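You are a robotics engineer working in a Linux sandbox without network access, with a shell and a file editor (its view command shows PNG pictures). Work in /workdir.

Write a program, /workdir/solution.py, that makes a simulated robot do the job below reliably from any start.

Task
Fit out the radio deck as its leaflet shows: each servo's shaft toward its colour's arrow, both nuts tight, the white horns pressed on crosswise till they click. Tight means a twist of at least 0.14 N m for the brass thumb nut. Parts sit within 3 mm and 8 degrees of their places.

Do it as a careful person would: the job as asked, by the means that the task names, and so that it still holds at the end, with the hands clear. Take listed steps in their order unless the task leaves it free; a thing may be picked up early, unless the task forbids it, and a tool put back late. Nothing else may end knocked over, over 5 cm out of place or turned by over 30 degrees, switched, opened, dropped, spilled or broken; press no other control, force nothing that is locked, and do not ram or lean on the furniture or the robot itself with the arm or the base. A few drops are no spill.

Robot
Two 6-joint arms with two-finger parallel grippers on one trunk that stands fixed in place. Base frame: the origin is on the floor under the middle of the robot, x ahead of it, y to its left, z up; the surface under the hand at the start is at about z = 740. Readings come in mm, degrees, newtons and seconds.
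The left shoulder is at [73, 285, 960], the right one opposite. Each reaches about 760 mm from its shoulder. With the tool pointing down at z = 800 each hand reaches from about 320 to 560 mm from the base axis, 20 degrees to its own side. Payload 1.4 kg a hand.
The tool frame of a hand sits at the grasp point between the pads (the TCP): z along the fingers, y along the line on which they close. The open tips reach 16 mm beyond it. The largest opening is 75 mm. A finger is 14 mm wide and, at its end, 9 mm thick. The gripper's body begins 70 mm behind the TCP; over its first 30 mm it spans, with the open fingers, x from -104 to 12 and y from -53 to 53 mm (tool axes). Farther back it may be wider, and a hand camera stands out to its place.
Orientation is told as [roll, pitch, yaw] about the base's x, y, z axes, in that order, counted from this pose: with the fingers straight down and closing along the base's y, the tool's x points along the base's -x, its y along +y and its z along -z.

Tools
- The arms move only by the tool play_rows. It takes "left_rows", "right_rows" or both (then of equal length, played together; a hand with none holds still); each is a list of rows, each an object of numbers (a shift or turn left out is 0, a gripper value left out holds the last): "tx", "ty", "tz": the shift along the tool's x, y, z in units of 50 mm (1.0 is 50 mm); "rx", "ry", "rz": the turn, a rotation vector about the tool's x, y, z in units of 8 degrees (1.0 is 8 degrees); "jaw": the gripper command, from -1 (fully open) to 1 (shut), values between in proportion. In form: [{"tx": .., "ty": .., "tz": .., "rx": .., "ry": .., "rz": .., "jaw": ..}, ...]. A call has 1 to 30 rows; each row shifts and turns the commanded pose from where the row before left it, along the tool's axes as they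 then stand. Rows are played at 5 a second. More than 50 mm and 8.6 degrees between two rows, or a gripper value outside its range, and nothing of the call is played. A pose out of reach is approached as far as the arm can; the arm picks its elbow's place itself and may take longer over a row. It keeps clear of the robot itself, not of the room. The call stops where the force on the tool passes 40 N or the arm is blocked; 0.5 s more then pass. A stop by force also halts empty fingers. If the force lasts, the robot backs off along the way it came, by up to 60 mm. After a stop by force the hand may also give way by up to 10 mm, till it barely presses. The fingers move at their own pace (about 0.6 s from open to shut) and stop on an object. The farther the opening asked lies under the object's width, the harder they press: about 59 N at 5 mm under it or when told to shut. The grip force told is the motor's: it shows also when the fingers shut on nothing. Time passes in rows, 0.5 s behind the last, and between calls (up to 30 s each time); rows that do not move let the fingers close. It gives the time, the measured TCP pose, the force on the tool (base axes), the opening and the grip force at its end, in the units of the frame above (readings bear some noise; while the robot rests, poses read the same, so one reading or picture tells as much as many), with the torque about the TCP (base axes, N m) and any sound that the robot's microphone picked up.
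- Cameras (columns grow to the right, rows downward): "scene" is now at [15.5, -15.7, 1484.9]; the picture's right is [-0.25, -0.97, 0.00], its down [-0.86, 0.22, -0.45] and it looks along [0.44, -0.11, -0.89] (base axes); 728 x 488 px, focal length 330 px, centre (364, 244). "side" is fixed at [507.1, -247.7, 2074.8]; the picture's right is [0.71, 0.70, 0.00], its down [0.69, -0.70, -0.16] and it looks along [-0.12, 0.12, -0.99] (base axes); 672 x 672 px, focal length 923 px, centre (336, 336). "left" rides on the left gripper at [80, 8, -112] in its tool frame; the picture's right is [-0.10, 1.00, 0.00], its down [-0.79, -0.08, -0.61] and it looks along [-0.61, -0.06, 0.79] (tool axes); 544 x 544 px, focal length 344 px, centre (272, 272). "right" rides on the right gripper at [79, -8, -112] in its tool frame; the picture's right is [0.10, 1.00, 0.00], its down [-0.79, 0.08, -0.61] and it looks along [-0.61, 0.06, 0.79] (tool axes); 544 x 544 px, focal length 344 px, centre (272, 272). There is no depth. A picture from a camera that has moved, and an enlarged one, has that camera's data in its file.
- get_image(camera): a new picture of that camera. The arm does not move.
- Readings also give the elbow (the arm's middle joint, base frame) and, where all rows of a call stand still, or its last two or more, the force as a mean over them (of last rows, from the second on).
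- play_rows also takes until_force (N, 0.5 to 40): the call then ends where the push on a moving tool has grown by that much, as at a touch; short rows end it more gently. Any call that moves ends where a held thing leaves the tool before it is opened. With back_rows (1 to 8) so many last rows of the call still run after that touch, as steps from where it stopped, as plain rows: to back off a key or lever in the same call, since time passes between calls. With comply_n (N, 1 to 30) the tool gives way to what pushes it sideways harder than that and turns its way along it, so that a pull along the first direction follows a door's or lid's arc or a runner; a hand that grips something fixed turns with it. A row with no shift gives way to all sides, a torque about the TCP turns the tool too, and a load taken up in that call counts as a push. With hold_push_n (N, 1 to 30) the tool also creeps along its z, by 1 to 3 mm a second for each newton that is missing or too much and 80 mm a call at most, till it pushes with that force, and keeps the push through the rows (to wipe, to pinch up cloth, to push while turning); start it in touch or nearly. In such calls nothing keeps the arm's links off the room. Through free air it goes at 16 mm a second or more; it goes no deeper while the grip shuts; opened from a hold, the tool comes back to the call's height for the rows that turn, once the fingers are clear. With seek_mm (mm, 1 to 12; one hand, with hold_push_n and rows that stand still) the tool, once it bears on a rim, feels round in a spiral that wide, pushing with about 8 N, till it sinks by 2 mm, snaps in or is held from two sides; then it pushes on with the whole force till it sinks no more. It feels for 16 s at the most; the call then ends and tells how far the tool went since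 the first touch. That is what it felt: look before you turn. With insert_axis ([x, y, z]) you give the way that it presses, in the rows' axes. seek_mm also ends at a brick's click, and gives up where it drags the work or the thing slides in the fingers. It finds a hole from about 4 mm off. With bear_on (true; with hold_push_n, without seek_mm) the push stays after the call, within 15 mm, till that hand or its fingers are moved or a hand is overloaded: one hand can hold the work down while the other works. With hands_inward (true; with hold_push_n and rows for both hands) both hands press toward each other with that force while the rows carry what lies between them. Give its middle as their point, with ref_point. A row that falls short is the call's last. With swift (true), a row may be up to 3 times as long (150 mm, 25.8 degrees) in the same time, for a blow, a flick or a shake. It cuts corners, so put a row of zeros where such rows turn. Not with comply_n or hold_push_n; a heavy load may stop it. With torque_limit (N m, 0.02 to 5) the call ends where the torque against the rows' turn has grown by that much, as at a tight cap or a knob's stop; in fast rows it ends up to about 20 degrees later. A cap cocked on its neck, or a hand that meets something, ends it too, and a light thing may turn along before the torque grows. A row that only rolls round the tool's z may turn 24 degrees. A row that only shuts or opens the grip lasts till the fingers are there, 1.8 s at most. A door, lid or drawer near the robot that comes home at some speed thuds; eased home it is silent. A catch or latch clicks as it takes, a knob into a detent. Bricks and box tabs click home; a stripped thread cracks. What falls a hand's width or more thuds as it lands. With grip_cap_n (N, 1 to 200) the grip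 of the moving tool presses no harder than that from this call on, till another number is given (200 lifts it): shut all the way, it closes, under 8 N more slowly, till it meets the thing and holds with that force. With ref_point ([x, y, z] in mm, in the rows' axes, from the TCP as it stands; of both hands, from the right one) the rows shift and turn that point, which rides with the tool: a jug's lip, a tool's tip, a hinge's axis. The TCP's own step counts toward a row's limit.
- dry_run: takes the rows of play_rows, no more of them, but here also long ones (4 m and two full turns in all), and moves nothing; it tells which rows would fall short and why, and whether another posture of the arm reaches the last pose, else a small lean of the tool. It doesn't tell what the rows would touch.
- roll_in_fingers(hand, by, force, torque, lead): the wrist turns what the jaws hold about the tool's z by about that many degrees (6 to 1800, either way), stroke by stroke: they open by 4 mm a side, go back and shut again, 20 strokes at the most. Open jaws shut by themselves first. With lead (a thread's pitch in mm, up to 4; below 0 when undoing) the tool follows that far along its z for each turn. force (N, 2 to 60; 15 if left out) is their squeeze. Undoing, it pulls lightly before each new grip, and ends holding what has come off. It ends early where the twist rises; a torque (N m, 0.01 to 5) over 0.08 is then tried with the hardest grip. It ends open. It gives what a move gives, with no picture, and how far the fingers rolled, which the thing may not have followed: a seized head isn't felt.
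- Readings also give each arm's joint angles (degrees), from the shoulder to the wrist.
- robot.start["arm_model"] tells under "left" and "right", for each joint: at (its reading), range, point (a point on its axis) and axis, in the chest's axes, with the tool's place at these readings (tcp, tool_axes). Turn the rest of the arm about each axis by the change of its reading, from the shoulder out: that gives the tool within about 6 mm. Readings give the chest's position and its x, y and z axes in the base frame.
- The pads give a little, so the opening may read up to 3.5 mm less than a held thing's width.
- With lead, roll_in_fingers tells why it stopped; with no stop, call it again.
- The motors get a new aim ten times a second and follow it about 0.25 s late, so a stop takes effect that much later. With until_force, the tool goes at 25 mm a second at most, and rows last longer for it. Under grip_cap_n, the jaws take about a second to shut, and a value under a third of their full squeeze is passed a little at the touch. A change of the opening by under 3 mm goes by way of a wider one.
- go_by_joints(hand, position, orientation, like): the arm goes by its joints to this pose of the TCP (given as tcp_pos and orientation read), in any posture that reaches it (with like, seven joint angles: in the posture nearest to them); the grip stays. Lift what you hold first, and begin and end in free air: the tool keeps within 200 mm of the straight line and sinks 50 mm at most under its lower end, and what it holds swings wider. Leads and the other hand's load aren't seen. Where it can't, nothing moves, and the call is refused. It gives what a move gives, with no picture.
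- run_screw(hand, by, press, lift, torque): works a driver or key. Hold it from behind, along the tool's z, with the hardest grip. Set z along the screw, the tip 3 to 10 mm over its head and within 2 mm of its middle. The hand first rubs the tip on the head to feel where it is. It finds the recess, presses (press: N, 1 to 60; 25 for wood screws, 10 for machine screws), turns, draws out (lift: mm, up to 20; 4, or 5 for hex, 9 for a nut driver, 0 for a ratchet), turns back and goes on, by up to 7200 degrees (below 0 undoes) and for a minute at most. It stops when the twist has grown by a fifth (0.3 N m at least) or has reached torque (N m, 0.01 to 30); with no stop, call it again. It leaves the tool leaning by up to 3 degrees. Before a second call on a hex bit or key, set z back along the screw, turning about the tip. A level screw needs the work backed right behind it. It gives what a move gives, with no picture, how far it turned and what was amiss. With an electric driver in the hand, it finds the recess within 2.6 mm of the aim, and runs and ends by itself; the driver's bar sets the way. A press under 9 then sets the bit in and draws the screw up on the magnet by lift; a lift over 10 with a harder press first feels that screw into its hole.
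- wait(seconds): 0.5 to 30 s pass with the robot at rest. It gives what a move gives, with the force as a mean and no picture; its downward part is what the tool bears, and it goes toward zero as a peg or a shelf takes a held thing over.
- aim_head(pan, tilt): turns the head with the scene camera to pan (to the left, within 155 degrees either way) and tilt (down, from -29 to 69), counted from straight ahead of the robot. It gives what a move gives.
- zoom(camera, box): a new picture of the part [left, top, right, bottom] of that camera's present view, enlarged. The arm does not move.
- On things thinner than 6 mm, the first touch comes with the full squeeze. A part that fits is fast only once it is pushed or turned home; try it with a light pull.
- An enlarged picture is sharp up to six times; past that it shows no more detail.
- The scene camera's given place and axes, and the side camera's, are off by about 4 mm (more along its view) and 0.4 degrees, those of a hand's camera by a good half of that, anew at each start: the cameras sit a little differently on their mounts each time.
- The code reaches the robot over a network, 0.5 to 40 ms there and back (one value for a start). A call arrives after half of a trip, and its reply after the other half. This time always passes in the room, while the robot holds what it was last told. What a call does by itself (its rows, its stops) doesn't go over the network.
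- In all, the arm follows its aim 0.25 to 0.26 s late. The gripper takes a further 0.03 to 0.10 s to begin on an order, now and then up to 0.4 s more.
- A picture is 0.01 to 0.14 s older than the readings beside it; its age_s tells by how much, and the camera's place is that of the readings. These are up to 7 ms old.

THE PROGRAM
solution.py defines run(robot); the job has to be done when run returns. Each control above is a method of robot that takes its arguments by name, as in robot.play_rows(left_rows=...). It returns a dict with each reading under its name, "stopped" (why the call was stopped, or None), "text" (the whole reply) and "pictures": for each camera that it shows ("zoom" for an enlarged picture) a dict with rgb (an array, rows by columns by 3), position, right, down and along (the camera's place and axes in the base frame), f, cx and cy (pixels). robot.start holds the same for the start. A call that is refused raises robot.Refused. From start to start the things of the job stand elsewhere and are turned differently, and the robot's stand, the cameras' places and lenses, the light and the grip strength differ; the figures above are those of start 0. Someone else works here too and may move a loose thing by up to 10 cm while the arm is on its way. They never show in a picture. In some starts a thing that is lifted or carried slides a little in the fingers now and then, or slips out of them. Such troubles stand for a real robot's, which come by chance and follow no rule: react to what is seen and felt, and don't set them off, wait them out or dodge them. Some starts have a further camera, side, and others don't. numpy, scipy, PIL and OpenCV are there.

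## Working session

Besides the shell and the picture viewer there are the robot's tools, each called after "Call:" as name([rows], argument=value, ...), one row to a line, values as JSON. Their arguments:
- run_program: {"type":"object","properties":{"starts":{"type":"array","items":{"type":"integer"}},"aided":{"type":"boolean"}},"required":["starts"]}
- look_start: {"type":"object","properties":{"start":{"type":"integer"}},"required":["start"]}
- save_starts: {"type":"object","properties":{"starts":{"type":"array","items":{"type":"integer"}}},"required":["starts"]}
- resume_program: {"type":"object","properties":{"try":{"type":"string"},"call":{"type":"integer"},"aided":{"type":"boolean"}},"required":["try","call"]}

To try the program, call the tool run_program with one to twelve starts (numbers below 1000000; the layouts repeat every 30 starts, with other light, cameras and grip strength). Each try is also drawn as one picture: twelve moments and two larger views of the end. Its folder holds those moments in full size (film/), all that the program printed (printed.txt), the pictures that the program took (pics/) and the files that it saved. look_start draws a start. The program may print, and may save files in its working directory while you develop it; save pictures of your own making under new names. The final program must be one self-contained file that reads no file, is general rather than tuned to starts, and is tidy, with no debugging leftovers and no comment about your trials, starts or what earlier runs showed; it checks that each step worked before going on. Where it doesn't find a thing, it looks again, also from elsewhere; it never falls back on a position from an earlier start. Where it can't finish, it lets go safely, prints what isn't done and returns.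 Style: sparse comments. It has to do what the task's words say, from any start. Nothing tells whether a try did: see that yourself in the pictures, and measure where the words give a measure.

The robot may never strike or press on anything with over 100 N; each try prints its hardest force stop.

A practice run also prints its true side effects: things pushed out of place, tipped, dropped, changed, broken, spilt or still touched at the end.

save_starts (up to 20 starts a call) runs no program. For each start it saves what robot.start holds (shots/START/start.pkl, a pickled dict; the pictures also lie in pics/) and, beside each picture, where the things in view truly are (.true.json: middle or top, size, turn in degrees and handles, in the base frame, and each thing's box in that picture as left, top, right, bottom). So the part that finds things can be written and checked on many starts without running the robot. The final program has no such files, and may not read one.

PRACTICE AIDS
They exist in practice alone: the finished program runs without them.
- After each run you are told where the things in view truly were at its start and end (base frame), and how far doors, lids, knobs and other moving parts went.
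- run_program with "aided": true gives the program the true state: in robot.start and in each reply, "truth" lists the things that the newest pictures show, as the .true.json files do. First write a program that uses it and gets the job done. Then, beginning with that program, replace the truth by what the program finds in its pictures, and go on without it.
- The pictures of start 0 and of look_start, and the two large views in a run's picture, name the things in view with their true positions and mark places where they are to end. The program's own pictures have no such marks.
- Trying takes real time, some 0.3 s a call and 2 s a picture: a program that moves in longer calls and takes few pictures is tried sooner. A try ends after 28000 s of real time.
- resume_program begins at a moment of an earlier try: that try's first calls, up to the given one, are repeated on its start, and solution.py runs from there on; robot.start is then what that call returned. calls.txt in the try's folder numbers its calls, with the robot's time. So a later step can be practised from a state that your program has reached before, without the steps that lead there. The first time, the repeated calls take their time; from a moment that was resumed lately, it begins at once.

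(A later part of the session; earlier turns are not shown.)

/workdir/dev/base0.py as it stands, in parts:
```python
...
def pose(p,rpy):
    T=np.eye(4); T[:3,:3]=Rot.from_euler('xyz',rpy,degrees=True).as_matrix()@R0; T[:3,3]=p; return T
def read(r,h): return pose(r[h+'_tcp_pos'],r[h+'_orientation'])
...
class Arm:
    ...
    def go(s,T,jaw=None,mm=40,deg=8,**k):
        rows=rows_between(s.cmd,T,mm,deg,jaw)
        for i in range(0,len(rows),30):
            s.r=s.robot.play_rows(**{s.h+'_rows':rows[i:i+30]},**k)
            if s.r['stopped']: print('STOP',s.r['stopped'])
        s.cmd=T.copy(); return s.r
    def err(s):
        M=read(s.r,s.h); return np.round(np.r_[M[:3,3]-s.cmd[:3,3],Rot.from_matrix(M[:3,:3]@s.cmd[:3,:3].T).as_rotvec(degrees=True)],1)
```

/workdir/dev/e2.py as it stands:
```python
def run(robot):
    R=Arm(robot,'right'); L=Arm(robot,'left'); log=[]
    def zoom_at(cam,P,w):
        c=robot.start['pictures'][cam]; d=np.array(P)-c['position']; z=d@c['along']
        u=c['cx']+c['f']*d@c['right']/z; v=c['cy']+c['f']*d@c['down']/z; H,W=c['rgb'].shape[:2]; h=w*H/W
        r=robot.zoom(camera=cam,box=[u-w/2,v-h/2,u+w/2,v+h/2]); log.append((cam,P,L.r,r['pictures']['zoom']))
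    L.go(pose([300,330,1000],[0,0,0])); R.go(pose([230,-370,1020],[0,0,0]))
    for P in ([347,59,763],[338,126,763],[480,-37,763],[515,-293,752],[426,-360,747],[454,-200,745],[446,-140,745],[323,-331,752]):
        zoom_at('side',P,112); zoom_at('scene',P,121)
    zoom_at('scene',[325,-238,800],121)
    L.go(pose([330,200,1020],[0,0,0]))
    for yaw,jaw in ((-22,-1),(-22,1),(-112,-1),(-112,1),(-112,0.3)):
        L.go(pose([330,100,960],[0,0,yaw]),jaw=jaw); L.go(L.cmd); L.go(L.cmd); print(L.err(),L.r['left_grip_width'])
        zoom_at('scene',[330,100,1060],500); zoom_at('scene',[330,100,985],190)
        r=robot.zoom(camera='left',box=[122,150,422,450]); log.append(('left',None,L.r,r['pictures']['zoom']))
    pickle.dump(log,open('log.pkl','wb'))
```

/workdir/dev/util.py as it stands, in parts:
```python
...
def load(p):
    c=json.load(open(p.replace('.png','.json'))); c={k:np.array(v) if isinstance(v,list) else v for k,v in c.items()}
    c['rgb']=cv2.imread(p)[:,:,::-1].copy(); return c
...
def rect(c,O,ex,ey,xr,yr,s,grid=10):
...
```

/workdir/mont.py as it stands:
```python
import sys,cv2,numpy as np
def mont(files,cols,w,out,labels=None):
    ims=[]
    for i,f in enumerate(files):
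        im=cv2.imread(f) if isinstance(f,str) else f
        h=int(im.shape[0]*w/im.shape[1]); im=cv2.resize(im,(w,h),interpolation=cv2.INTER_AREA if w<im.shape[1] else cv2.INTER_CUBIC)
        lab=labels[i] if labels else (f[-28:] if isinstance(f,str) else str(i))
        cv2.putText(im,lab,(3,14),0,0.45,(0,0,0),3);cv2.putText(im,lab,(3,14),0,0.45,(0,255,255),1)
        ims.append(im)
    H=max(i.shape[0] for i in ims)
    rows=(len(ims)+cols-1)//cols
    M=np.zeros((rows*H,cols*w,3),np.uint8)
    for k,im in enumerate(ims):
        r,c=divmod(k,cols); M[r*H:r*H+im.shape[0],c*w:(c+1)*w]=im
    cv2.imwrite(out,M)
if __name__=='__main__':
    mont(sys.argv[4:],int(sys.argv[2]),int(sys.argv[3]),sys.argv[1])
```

View /workdir/tmp/m1.png

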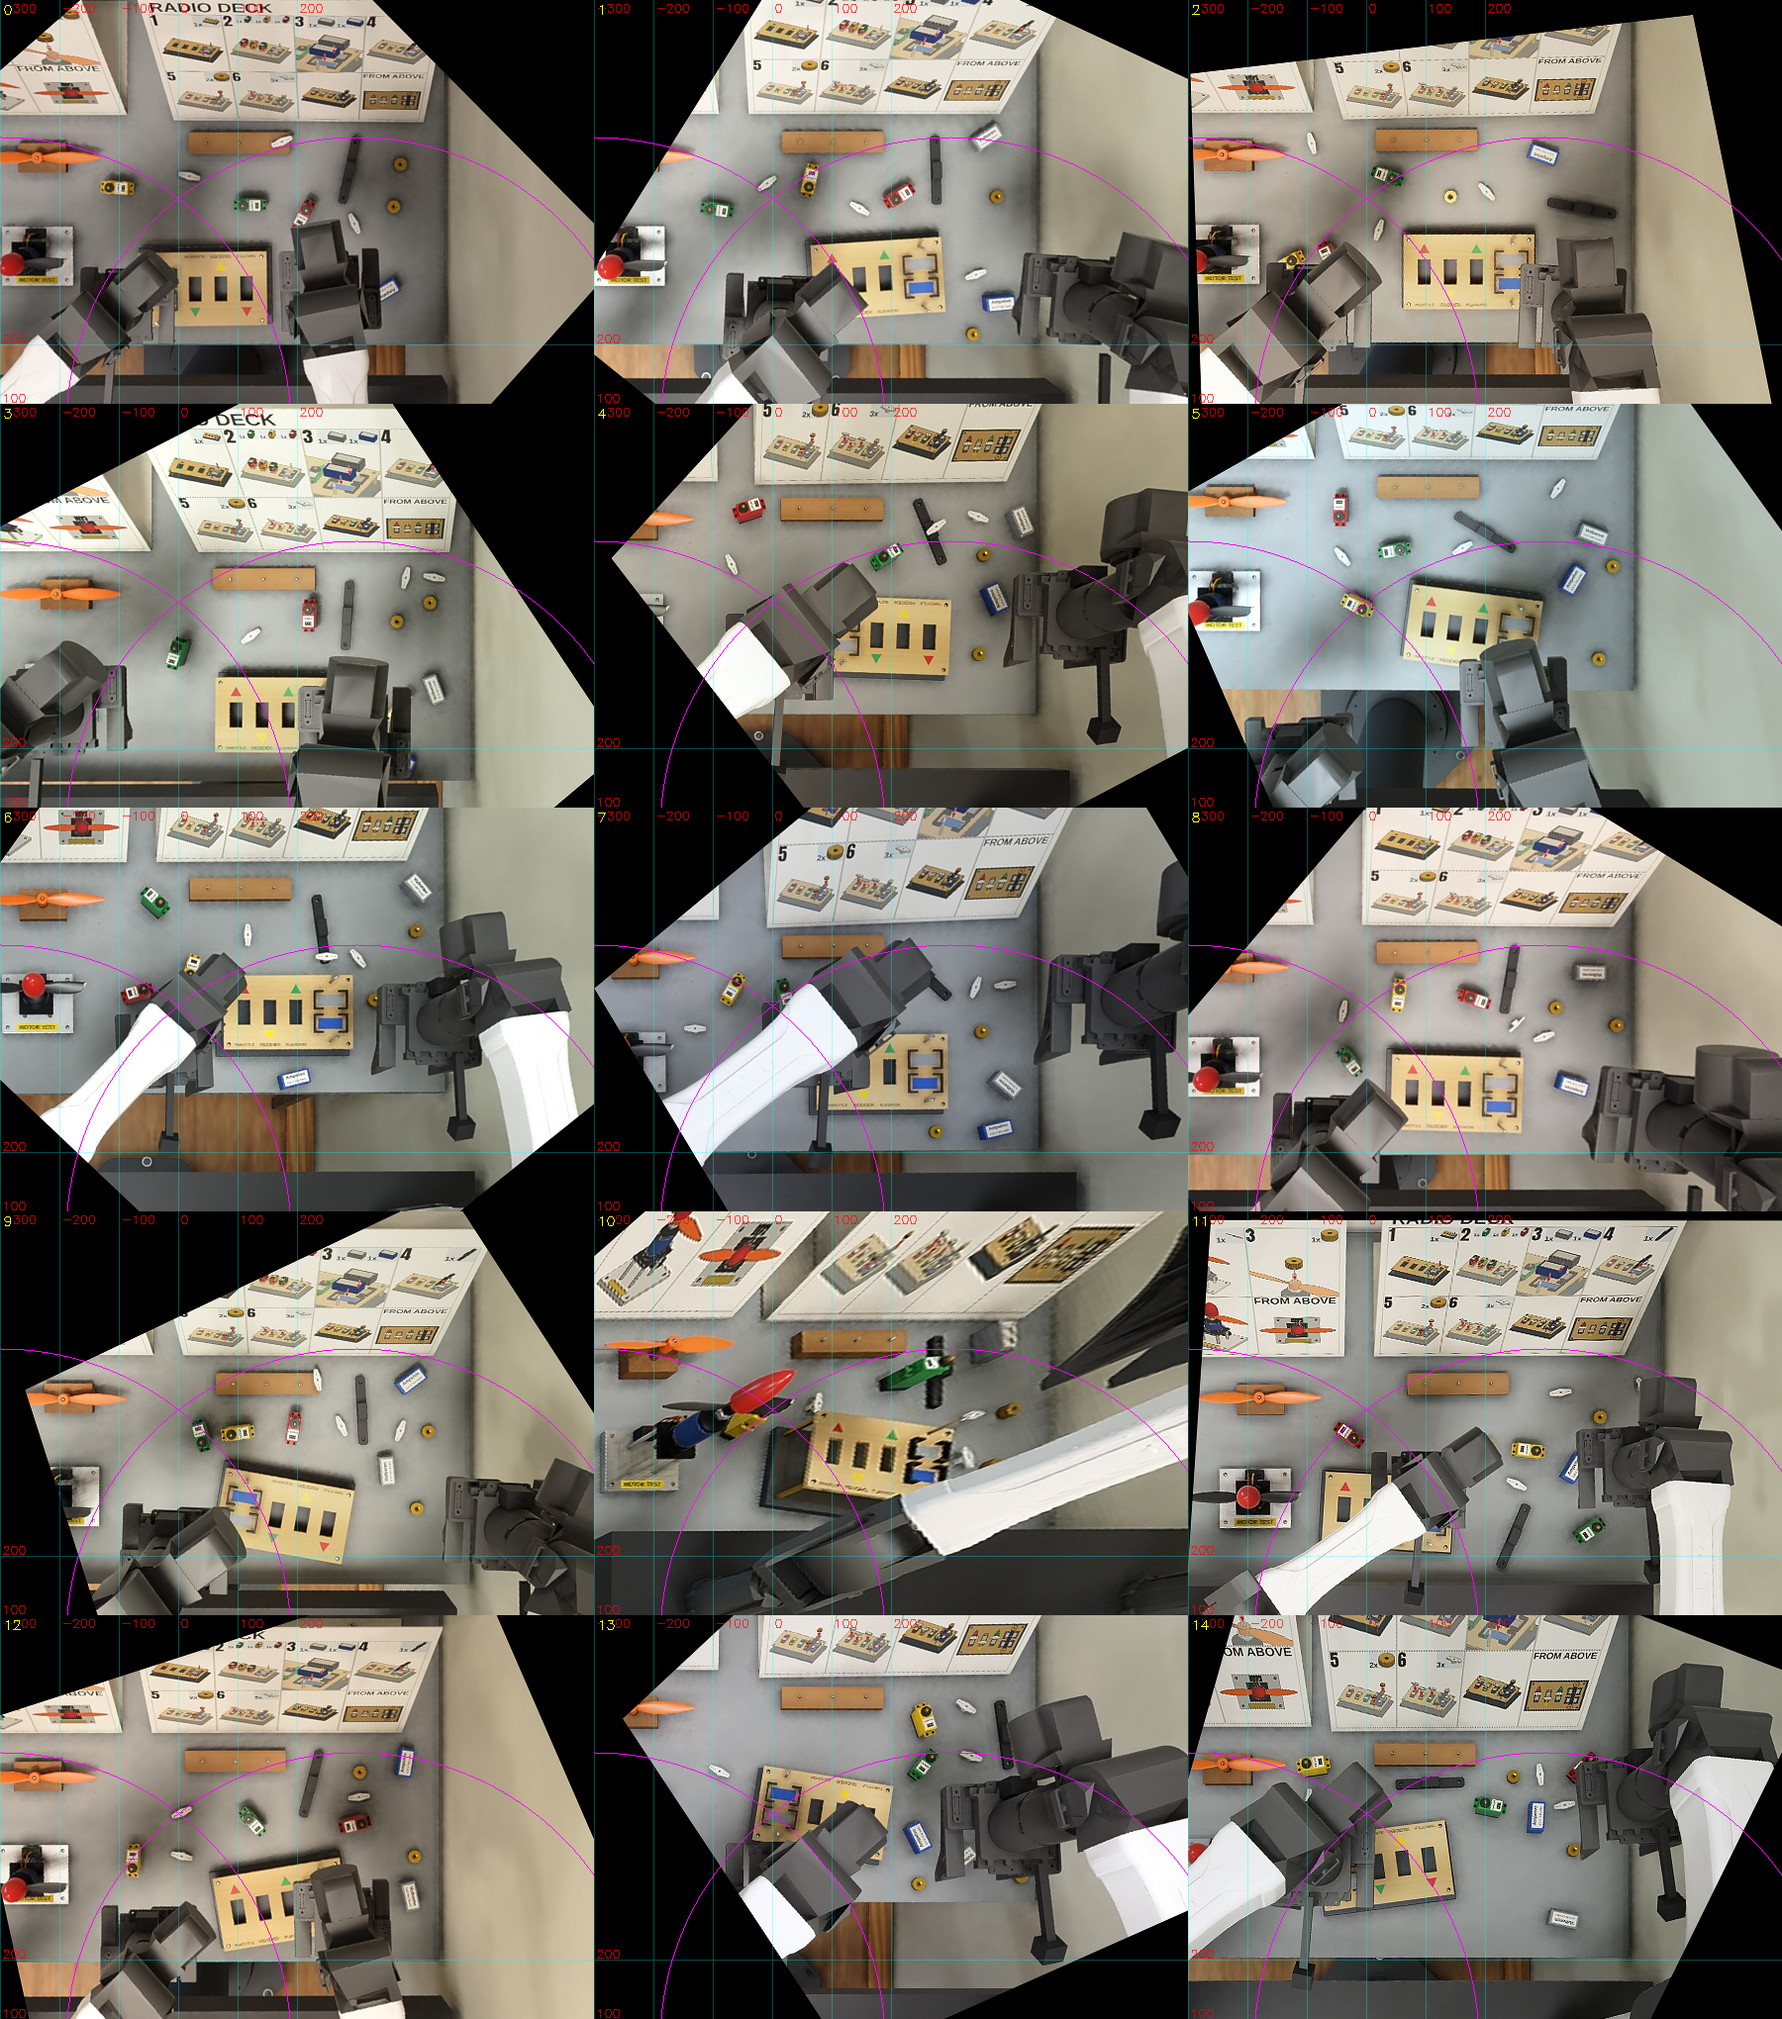

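View /workdir/tmp/m2.png

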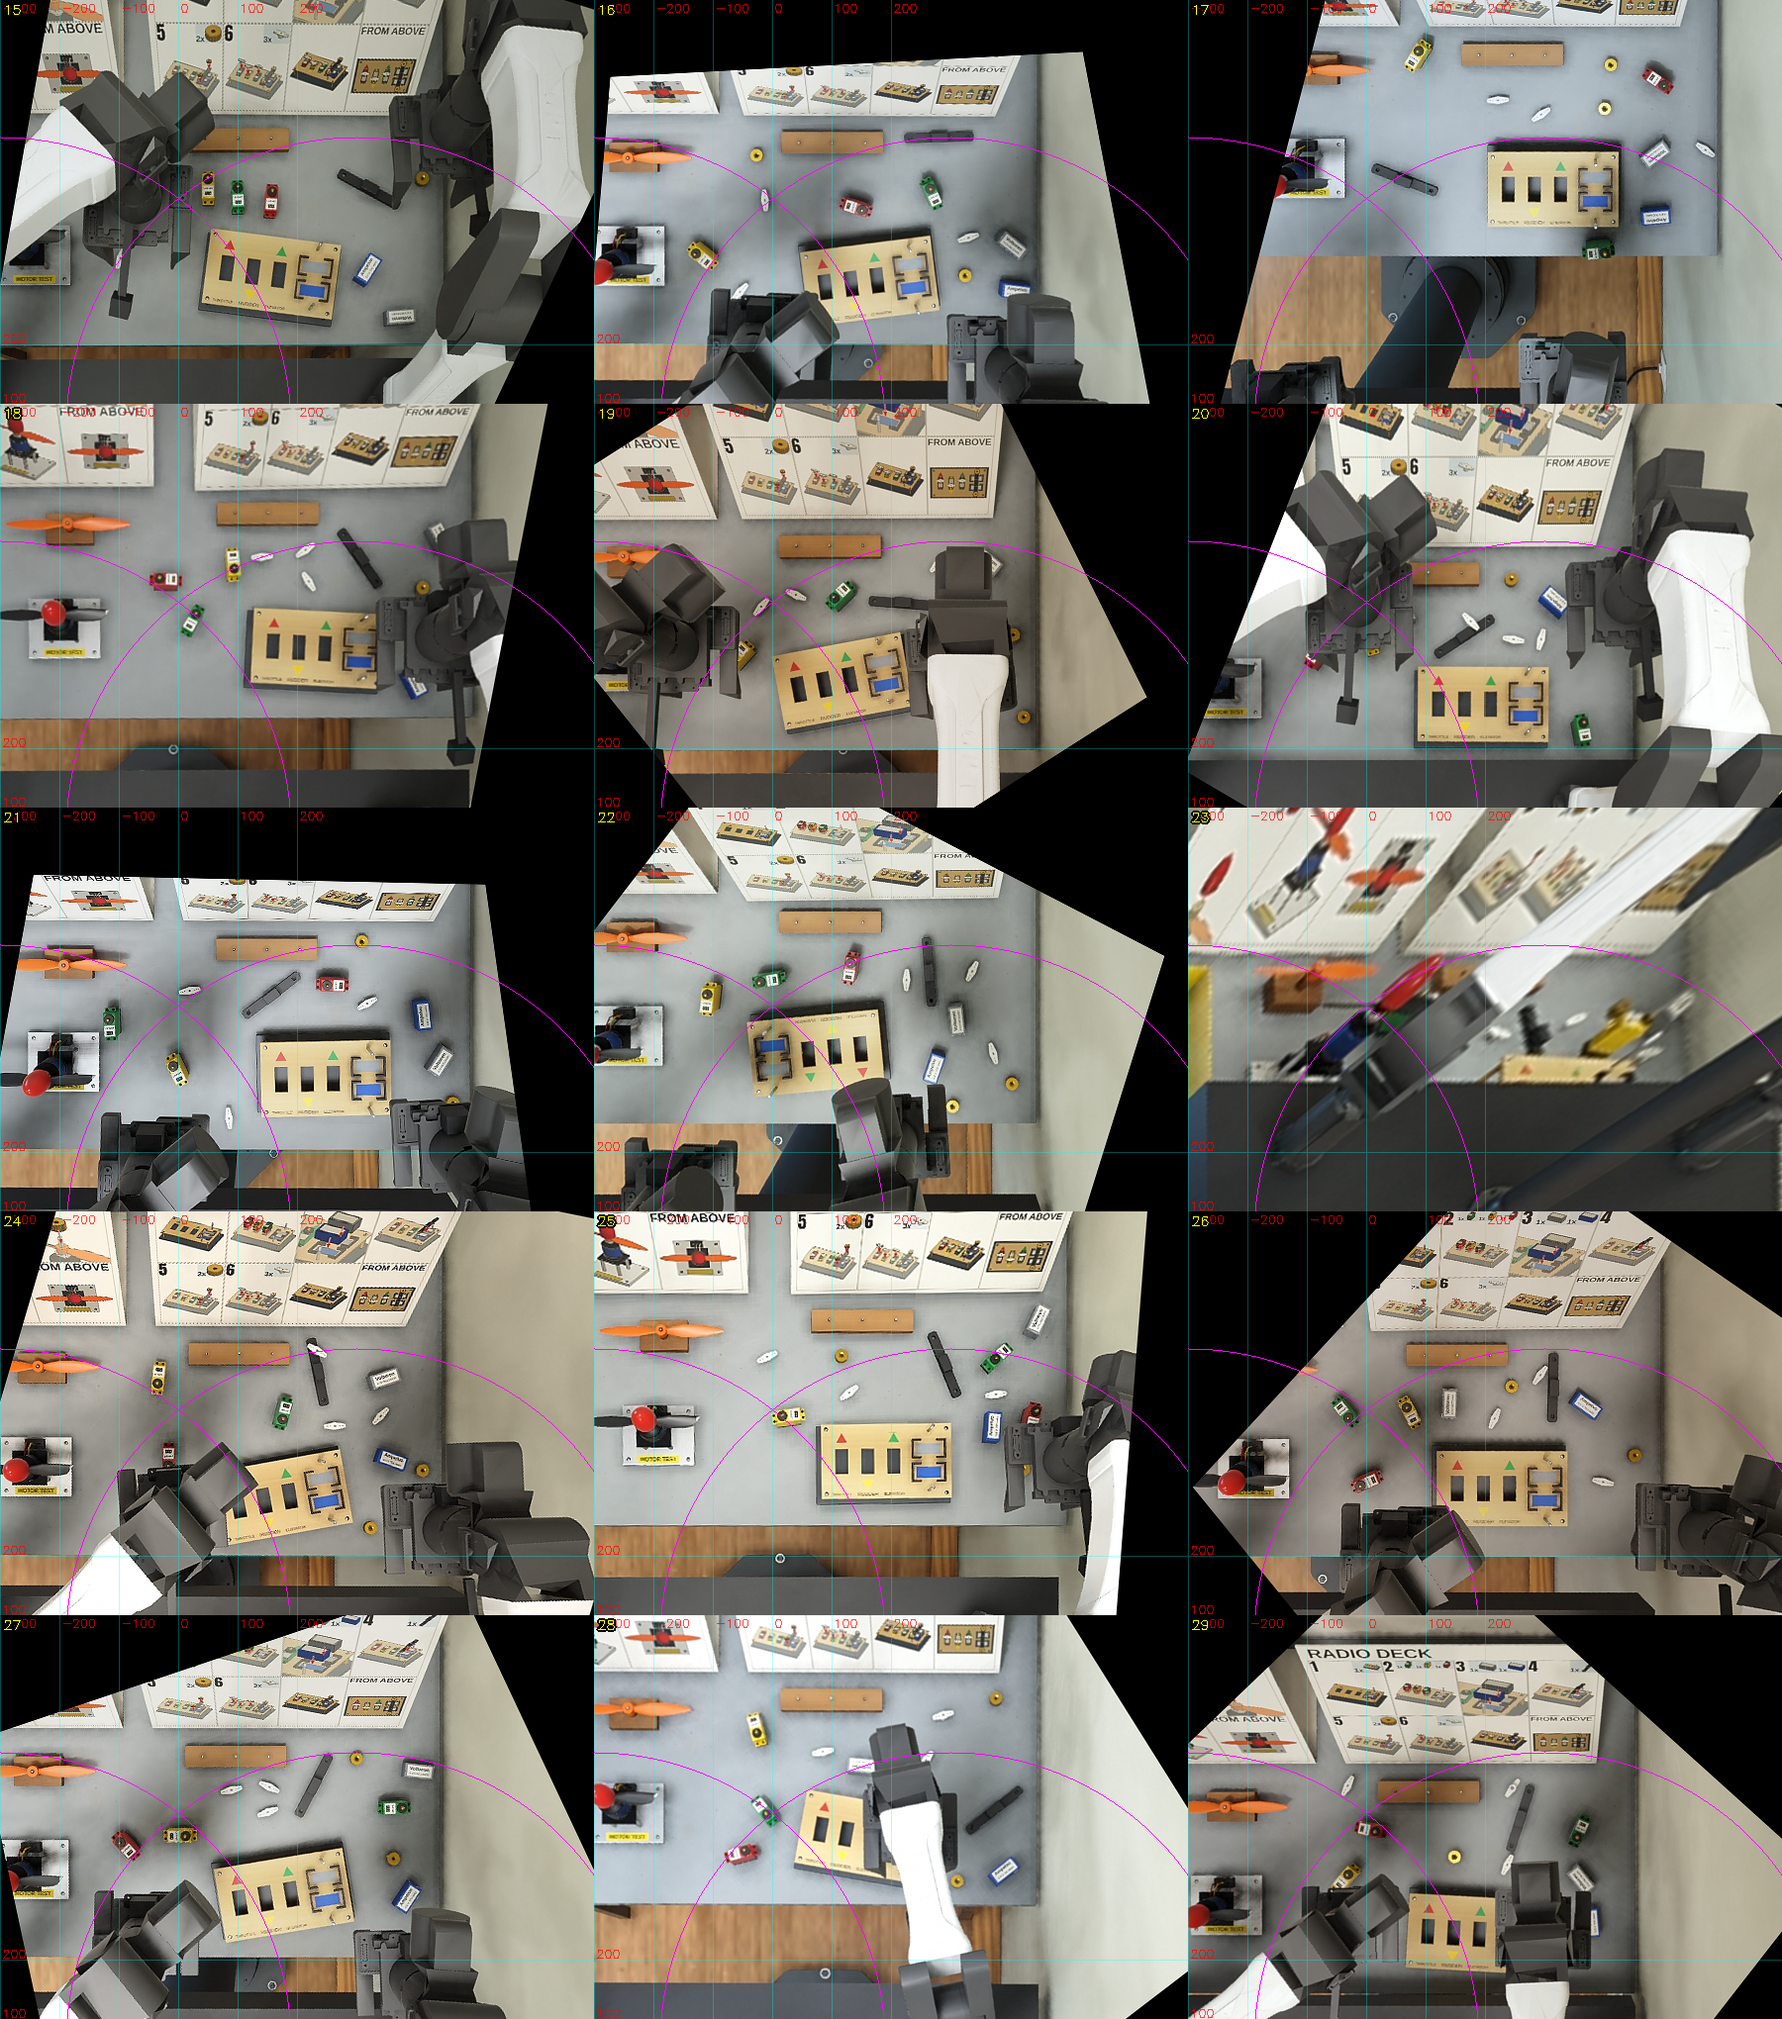

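```bash
cd /workdir; rm tmp/m1.png tmp/m2.png; python3 - <<'E'
s=open('dev/e2.py').read()
s=s.replace("h=w*H/W\n","h=w*H/W; u=np.clip(u,w/2,W-w/2); v=np.clip(v,h/2,H-h/2)\n")
s=s.replace("L.go(pose([330,200,1020],[0,0,0]))","L.go(pose([330,200,1020],[0,0,0]));L.go(pose([330,50,960],[0,0,0]))")
s=s.replace("[330,100,960]","[330,0,900]").replace("[330,100,1060]","[330,0,1020]").replace("[330,100,985]","[330,0,925]")
open('dev/e2.py','w').write(s)
E
cat dev/base0.py dev/e2.py > solution.py
```

```text
(no output)
```

Call:
run_program(starts=[2])

```text
start 2: the program ran to its end; ended at 21 s after 51 calls; force stops 0; side effects: none; picture: runs/006_start2/film.png
truly, at the start (base frame, mm): plywood deck middle [325.0, -170.0, 781.0], turned -90.0 degrees; red servo middle [347.0, 59.0, 763.0], turned 114.0 degrees; yellow servo middle [338.0, 126.0, 763.0], turned -152.0 degrees; green servo middle [480.0, -37.0, 763.0], turned 160.0 degrees; blue radio battery middle [515.0, -293.0, 752.0], turned 71.0 degrees; grey receiver middle [323.0, -331.0, 752.0], turned -20.0 degrees; black clamp strap middle [426.0, -360.0, 747.0], turned 169.0 degrees; white servo horn middle [535.0, 92.0, 745.0], turned 16.0 degrees; white servo horn middle [454.0, -200.0, 745.0], turned 43.0 degrees; white servo horn middle [390.0, -20.0, 745.0], turned 162.0 degrees; brass thumb nut middle [246.0, -346.0, 745.0], turned -125.0 degrees; brass thumb nut middle [446.0, -140.0, 745.0], turned -19.0 degrees; red nose cone middle [350.0, 240.0, 871.0], turned -90.0 degrees; broken black propeller middle [350.0, 250.0, 843.0], turned -90.0 degrees; horn holder middle [540.0, -100.0, 748.0], turned -90.0 degrees; orange propeller middle [515.0, 230.0, 771.0], turned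 -90.0 degrees
truly, at the end (base frame, mm): plywood deck middle [325.0, -170.0, 781.0], turned -90.0 degrees; red servo middle [347.0, 59.0, 763.0], turned 114.0 degrees; yellow servo middle [338.0, 126.0, 763.0], turned -152.0 degrees; green servo middle [480.0, -37.0, 763.0], turned 160.0 degrees; blue radio battery middle [515.0, -293.0, 752.0], turned 71.0 degrees; grey receiver middle [323.0, -331.0, 752.0], turned -20.0 degrees; black clamp strap middle [426.0, -360.0, 747.0], turned 169.0 degrees; white servo horn middle [535.0, 92.0, 745.0], turned 16.0 degrees; white servo horn middle [454.0, -200.0, 745.0], turned 43.0 degrees; white servo horn middle [390.0, -20.0, 745.0], turned 162.0 degrees; brass thumb nut middle [246.0, -346.0, 745.0], turned -125.0 degrees; brass thumb nut middle [446.0, -140.0, 745.0], turned -19.0 degrees; red nose cone middle [350.0, 240.0, 871.0], turned -90.0 degrees; broken black propeller middle [350.0, 250.0, 843.0], turned -90.0 degrees; horn holder middle [540.0, -100.0, 748.0], turned -90.0 degrees; orange propeller middle [515.0, 230.0, 771.0], turned -90.0 degrees
[0.4 0.3 1.6 0.  0.  0.4] 75.0
[ 0.8 -0.2  1.  -0.2 -0.1  0.3] 0.0
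[-0.3  1.4 -1.9  0.3  0.2  0.4] 74.7
[ 0.   1.5 -1.9  0.2  0.2  0.3] 0.1
[-0.2  1.4 -2.2  0.3  0.2  0. ] 26.0
```

```bash
cd /workdir/dev; python3 -c "
from util import *
import sys; sys.path.insert(0,'..')
from mont import mont
L=pickle.load(open('../runs/006_start2/log.pkl','rb'))
ims=[]
def crop(i,w,h):
    im=L[i][3]['rgb'][:,:,::-1]; H,W=im.shape[:2]; return im[H//2-h//2:H//2+h//2,W//2-w//2:W//2+w//2].copy()
mont([crop(1,480,400),crop(3,480,400),crop(5,480,400),crop(11,240,200),crop(13,240,200),crop(9,480,400),crop(7,360,300),crop(16,580,484)],4,420,'../tmp/m1.png')
ims=[]
for i,P,yaw,z,xr,yr in ((4,[480,-37],160,776,(-35,35),(-35,35)),(6,[515,-293],71,764,(-35,35),(-35,35)),(8,[426,-360],169,745,(-65,65),(-65,65)),(10,[454,-200],43,749.5,(-25,25),(-25,25)),(12,[446,-140],0,750,(-20,20),(-20,20)),(14,[323,-331],-20,764,(-35,35),(-35,35))):
    a=np.radians(yaw); ims.append(rect(L[i][3],[*P,z],[np.cos(a),np.sin(a),0],[-np.sin(a),np.cos(a),0],xr,yr,520/(xr[1]-xr[0]),5 if xr[1]<40 else 10))
mont(ims,3,520,'../tmp/m2.png')
"
```

```text
(no output)
```

View /workdir/tmp/m1.png

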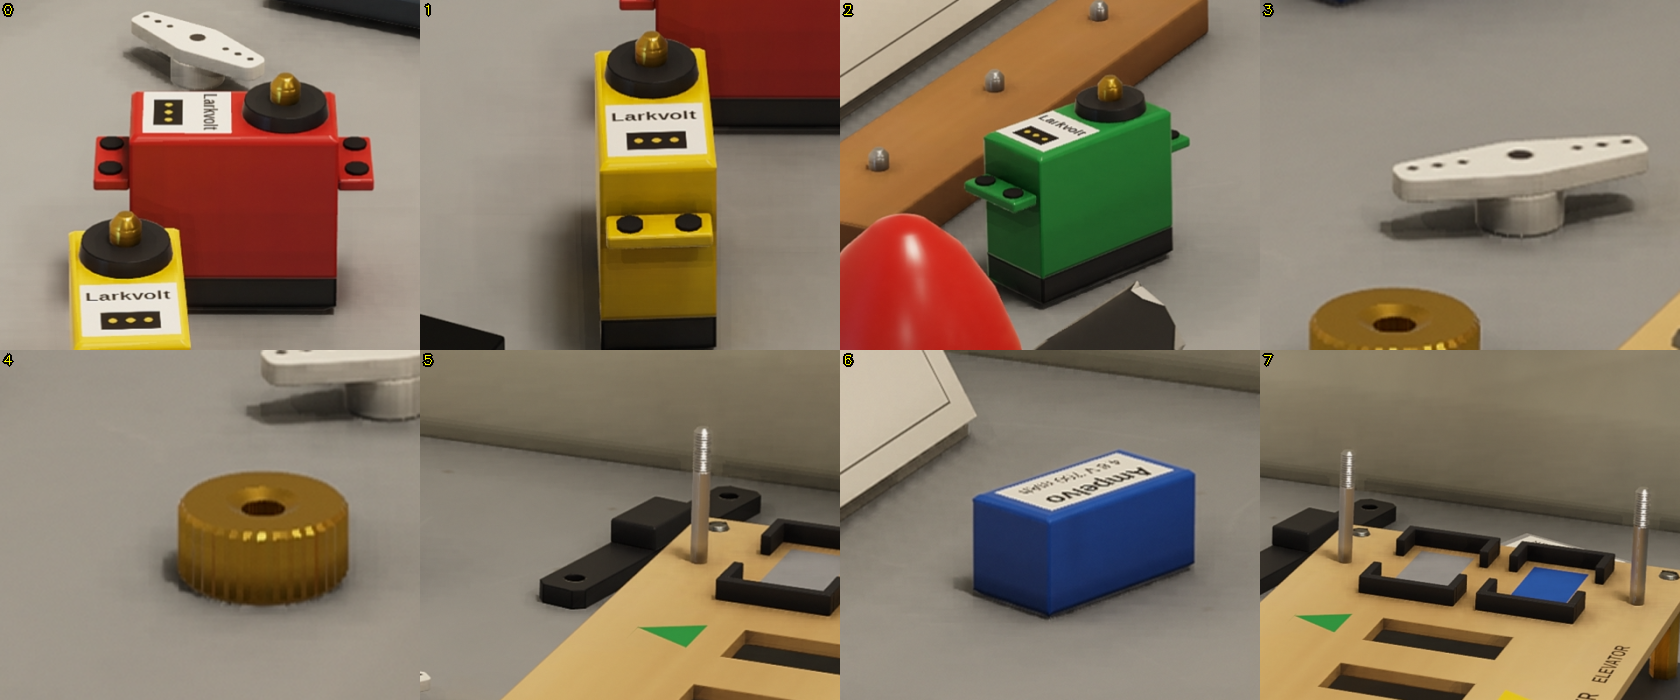

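View /workdir/tmp/m2.png

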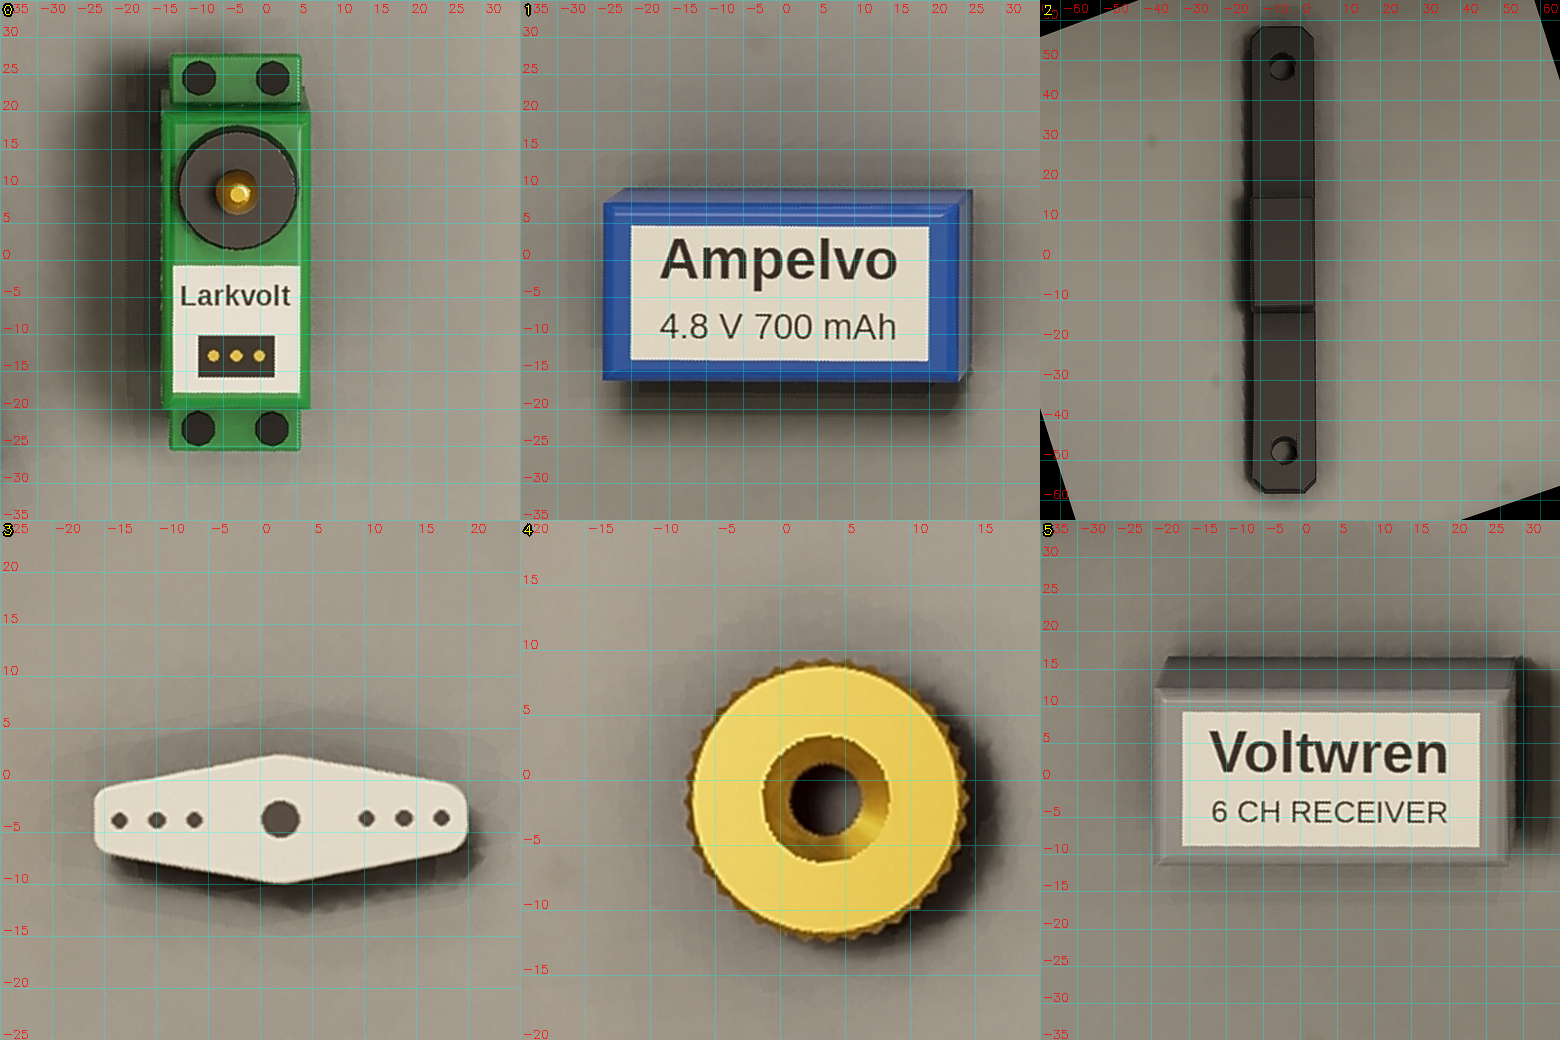

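```bash
cd /workdir
cd dev; python3 -c "
from util import *
import sys; sys.path.insert(0,'..')
from mont import mont
from base0 import *
L=pickle.load(open('../runs/006_start2/log.pkl','rb'))
ims=[]
def tv(i,ax,xr,yr,s,g):
    T=read(L[i][2],'left'); im=rect(L[i][3],T[:3,3],T[:3,ax],-T[:3,2],xr,yr,s,g); return im
ims=[tv(17,0,(-160,120),(-30,250),2,20),tv(20,0,(-110,30),(-25,115),4,10),L[22][3]['rgb'][:,:,::-1].copy(),tv(23,1,(-140,140),(-30,250),2,20),tv(27,1,(-70,70),(-25,115),4,10),tv(30,1,(-70,70),(-25,115),4,10)]
ims[1]=tv(21,0,(-110,30),(-25,115),4,10)
mont(ims,3,560,'../tmp/g1.png')
"
```

```text
(no output)
```

View /workdir/tmp/g1.png

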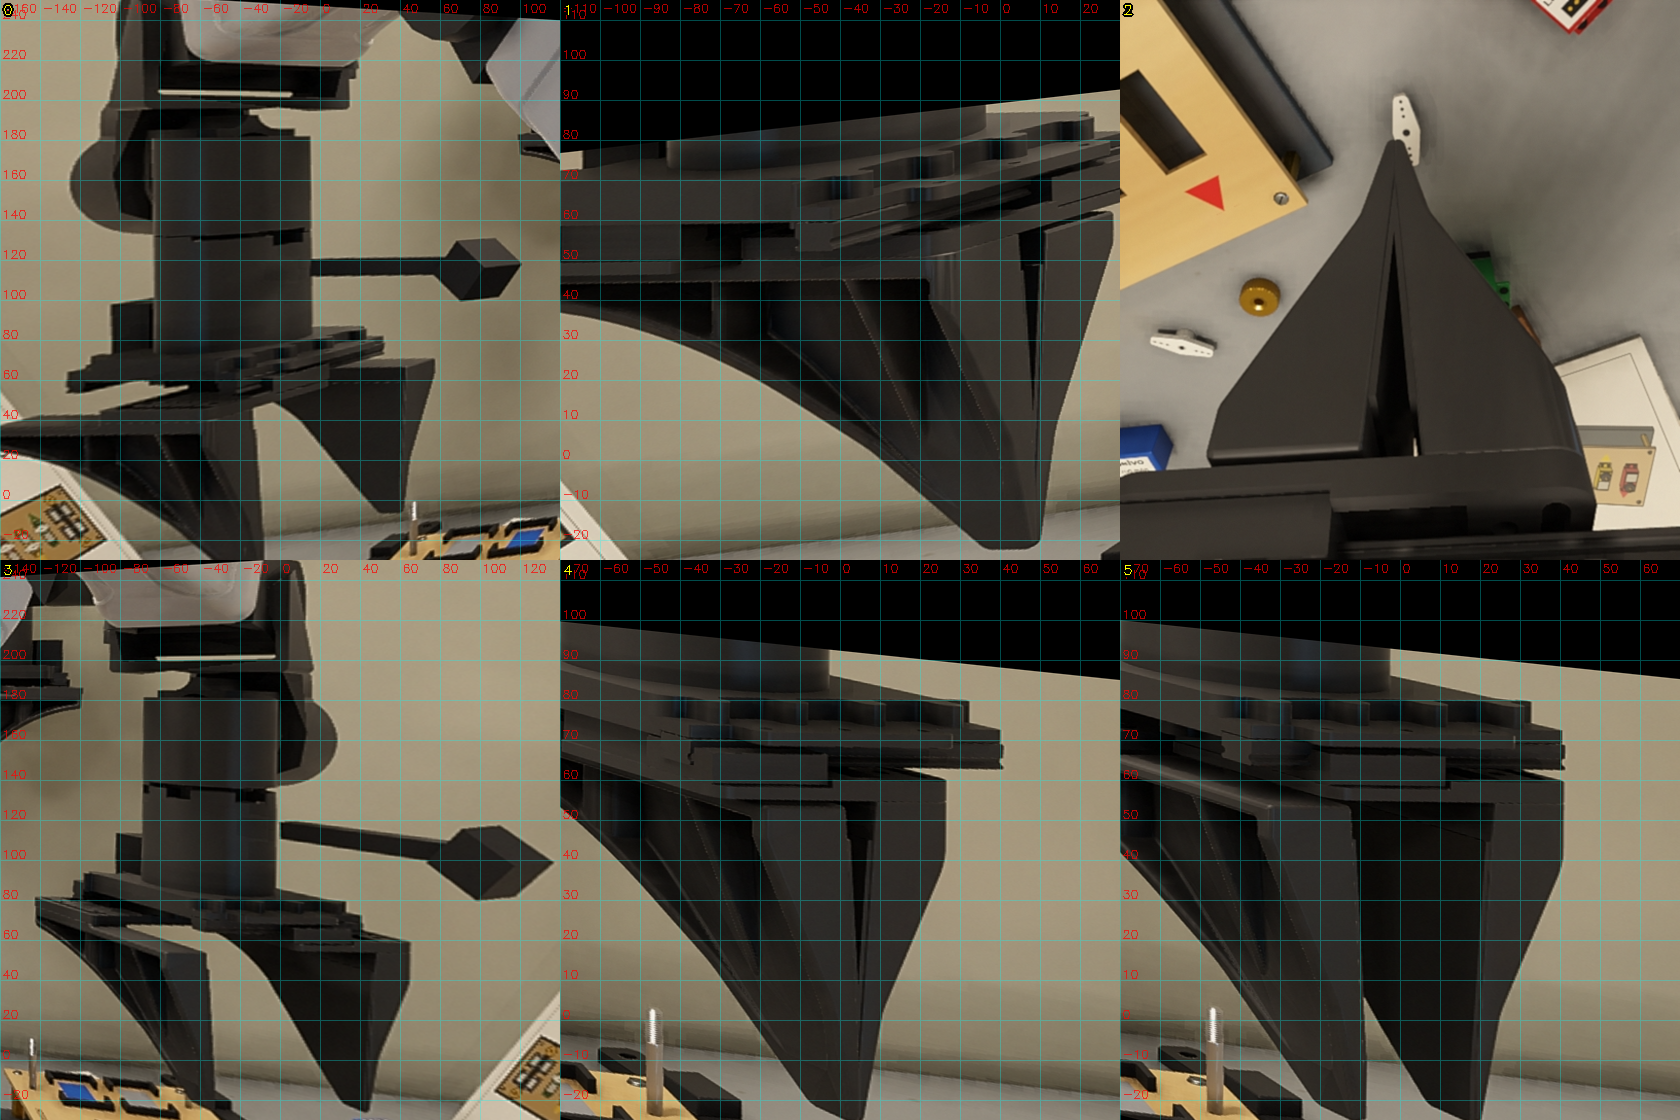

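```bash
cd /workdir; cat > dev/e3.py <<'E'
def run(robot):
    R=Arm(robot,'right'); L=Arm(robot,'left'); log=[]
    def zoom_at(cam,P,w):
        c=robot.start['pictures'][cam]; d=np.array(P)-c['position']; z=d@c['along']
        u=c['cx']+c['f']*d@c['right']/z; v=c['cy']+c['f']*d@c['down']/z; H,W=c['rgb'].shape[:2]; h=w*H/W; u=np.clip(u,w/2,W-w/2); v=np.clip(v,h/2,H-h/2)
        r=robot.zoom(camera=cam,box=[u-w/2,v-h/2,u+w/2,v+h/2]); log.append((cam,P,R.r,r['pictures']['zoom']))
    L.go(pose([200,330,1050],[0,0,0])); L.go(pose([330,330,1000],[0,0,0]))
    c=robot.start['pictures']['scene']['position']; P=np.array([330,-120,900.])
    d=P-c; d/=np.linalg.norm(d); dn=np.array([0,0,-1.]); z=dn-d*(dn@d); z/=np.linalg.norm(z)
    for k,jaw in ((0,1),(1,0.3),(1,-1)):
        T=np.eye(4); T[:3,3]=P
        if k==0: T[:3,:3]=np.c_[np.cross(-d,z),-d,z]
        else: T[:3,:3]=np.c_[-d,np.cross(z,-d),z]
        R.go(T,jaw=jaw); R.go(R.cmd); R.go(R.cmd); print(R.err(),R.r['right_grip_width'])
        zoom_at('scene',P-z*120,420); zoom_at('scene',P-z*30,170)
    R.go(pose([400,-330,900],[0,0,0]))
    for jaw in (-1,-0.3,0.4,1):
        R.go(R.cmd,jaw=jaw);R.go(R.cmd);R.go(R.cmd)
        r=robot.zoom(camera='right',box=[152,170,392,410]); log.append(('right',None,R.r,r['pictures']['zoom']))
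    pickle.dump(log,open('log.pkl','wb'))
E
cat dev/base0.py dev/e3.py > solution.py
```

```text
(no output)
```

Call:
run_program(starts=[2])

```text
start 2: the program ran to its end; ended at 25 s after 34 calls; force stops 0; side effects: none; picture: runs/007_start2/film.png
truly, at the start (base frame, mm): plywood deck middle [325.0, -170.0, 781.0], turned -90.0 degrees; red servo middle [347.0, 59.0, 763.0], turned 114.0 degrees; yellow servo middle [338.0, 126.0, 763.0], turned -152.0 degrees; green servo middle [480.0, -37.0, 763.0], turned 160.0 degrees; blue radio battery middle [515.0, -293.0, 752.0], turned 71.0 degrees; grey receiver middle [323.0, -331.0, 752.0], turned -20.0 degrees; black clamp strap middle [426.0, -360.0, 747.0], turned 169.0 degrees; white servo horn middle [535.0, 92.0, 745.0], turned 16.0 degrees; white servo horn middle [454.0, -200.0, 745.0], turned 43.0 degrees; white servo horn middle [390.0, -20.0, 745.0], turned 162.0 degrees; brass thumb nut middle [246.0, -346.0, 745.0], turned -125.0 degrees; brass thumb nut middle [446.0, -140.0, 745.0], turned -19.0 degrees; red nose cone middle [350.0, 240.0, 871.0], turned -90.0 degrees; broken black propeller middle [350.0, 250.0, 843.0], turned -90.0 degrees; horn holder middle [540.0, -100.0, 748.0], turned -90.0 degrees; orange propeller middle [515.0, 230.0, 771.0], turned -90.0 degrees
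truly, at the end (base frame, mm): plywood deck middle [325.0, -170.0, 781.0], turned -90.0 degrees; red servo middle [347.0, 59.0, 763.0], turned 114.0 degrees; yellow servo middle [338.0, 126.0, 763.0], turned -152.0 degrees; green servo middle [480.0, -37.0, 763.0], turned 160.0 degrees; blue radio battery middle [515.0, -293.0, 752.0], turned 71.0 degrees; grey receiver middle [323.0, -331.0, 752.0], turned -20.0 degrees; black clamp strap middle [426.0, -360.0, 747.0], turned 169.0 degrees; white servo horn middle [535.0, 92.0, 745.0], turned 16.0 degrees; white servo horn middle [454.0, -200.0, 745.0], turned 43.0 degrees; white servo horn middle [390.0, -20.0, 745.0], turned 162.0 degrees; brass thumb nut middle [246.0, -346.0, 745.0], turned -125.0 degrees; brass thumb nut middle [446.0, -140.0, 745.0], turned -19.0 degrees; red nose cone middle [350.0, 240.0, 871.0], turned -90.0 degrees; broken black propeller middle [350.0, 250.0, 843.0], turned -90.0 degrees; orange propeller middle [515.0, 230.0, 771.0], turned -90.0 degrees; propeller holder middle [515.0, 230.0, 759.0], turned -90.0 degrees
[-1.8 -1.7  0.9 -0.2 -0.  -0.1] 0.1
[-0.5  0.  -0.3 -0.1  0.3  0.2] 25.9
[-0.6 -0.3 -0.3 -0.1  0.1  0.3] 74.9
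```

```bash
cd /workdir/dev; python3 -c "
from util import *
import sys; sys.path.insert(0,'..')
from mont import mont
from base0 import *
L=pickle.load(open('../runs/007_start2/log.pkl','rb'))
def tv(i,ax,xr,yr,s,g):
    T=read(L[i][2],'right'); c=dict(L[i][3]); c['rgb']=(255*(c['rgb']/255.)**0.6).astype(np.uint8); im=rect(c,T[:3,3],T[:3,ax],-T[:3,2],xr,yr,s,g); return im
g=lambda i:(255*(L[i][3]['rgb'][:,:,::-1]/255.)**0.6).astype(np.uint8)
ims=[tv(0,0,(-170,130),(-30,270),2,20),tv(1,0,(-115,25),(-30,110),4,10),g(6),tv(4,1,(-150,150),(-30,270),2,20),tv(3,1,(-70,70),(-30,110),4,10),g(8)]
mont(ims,3,560,'../tmp/g2.png')
"
```

```text
(no output)
```

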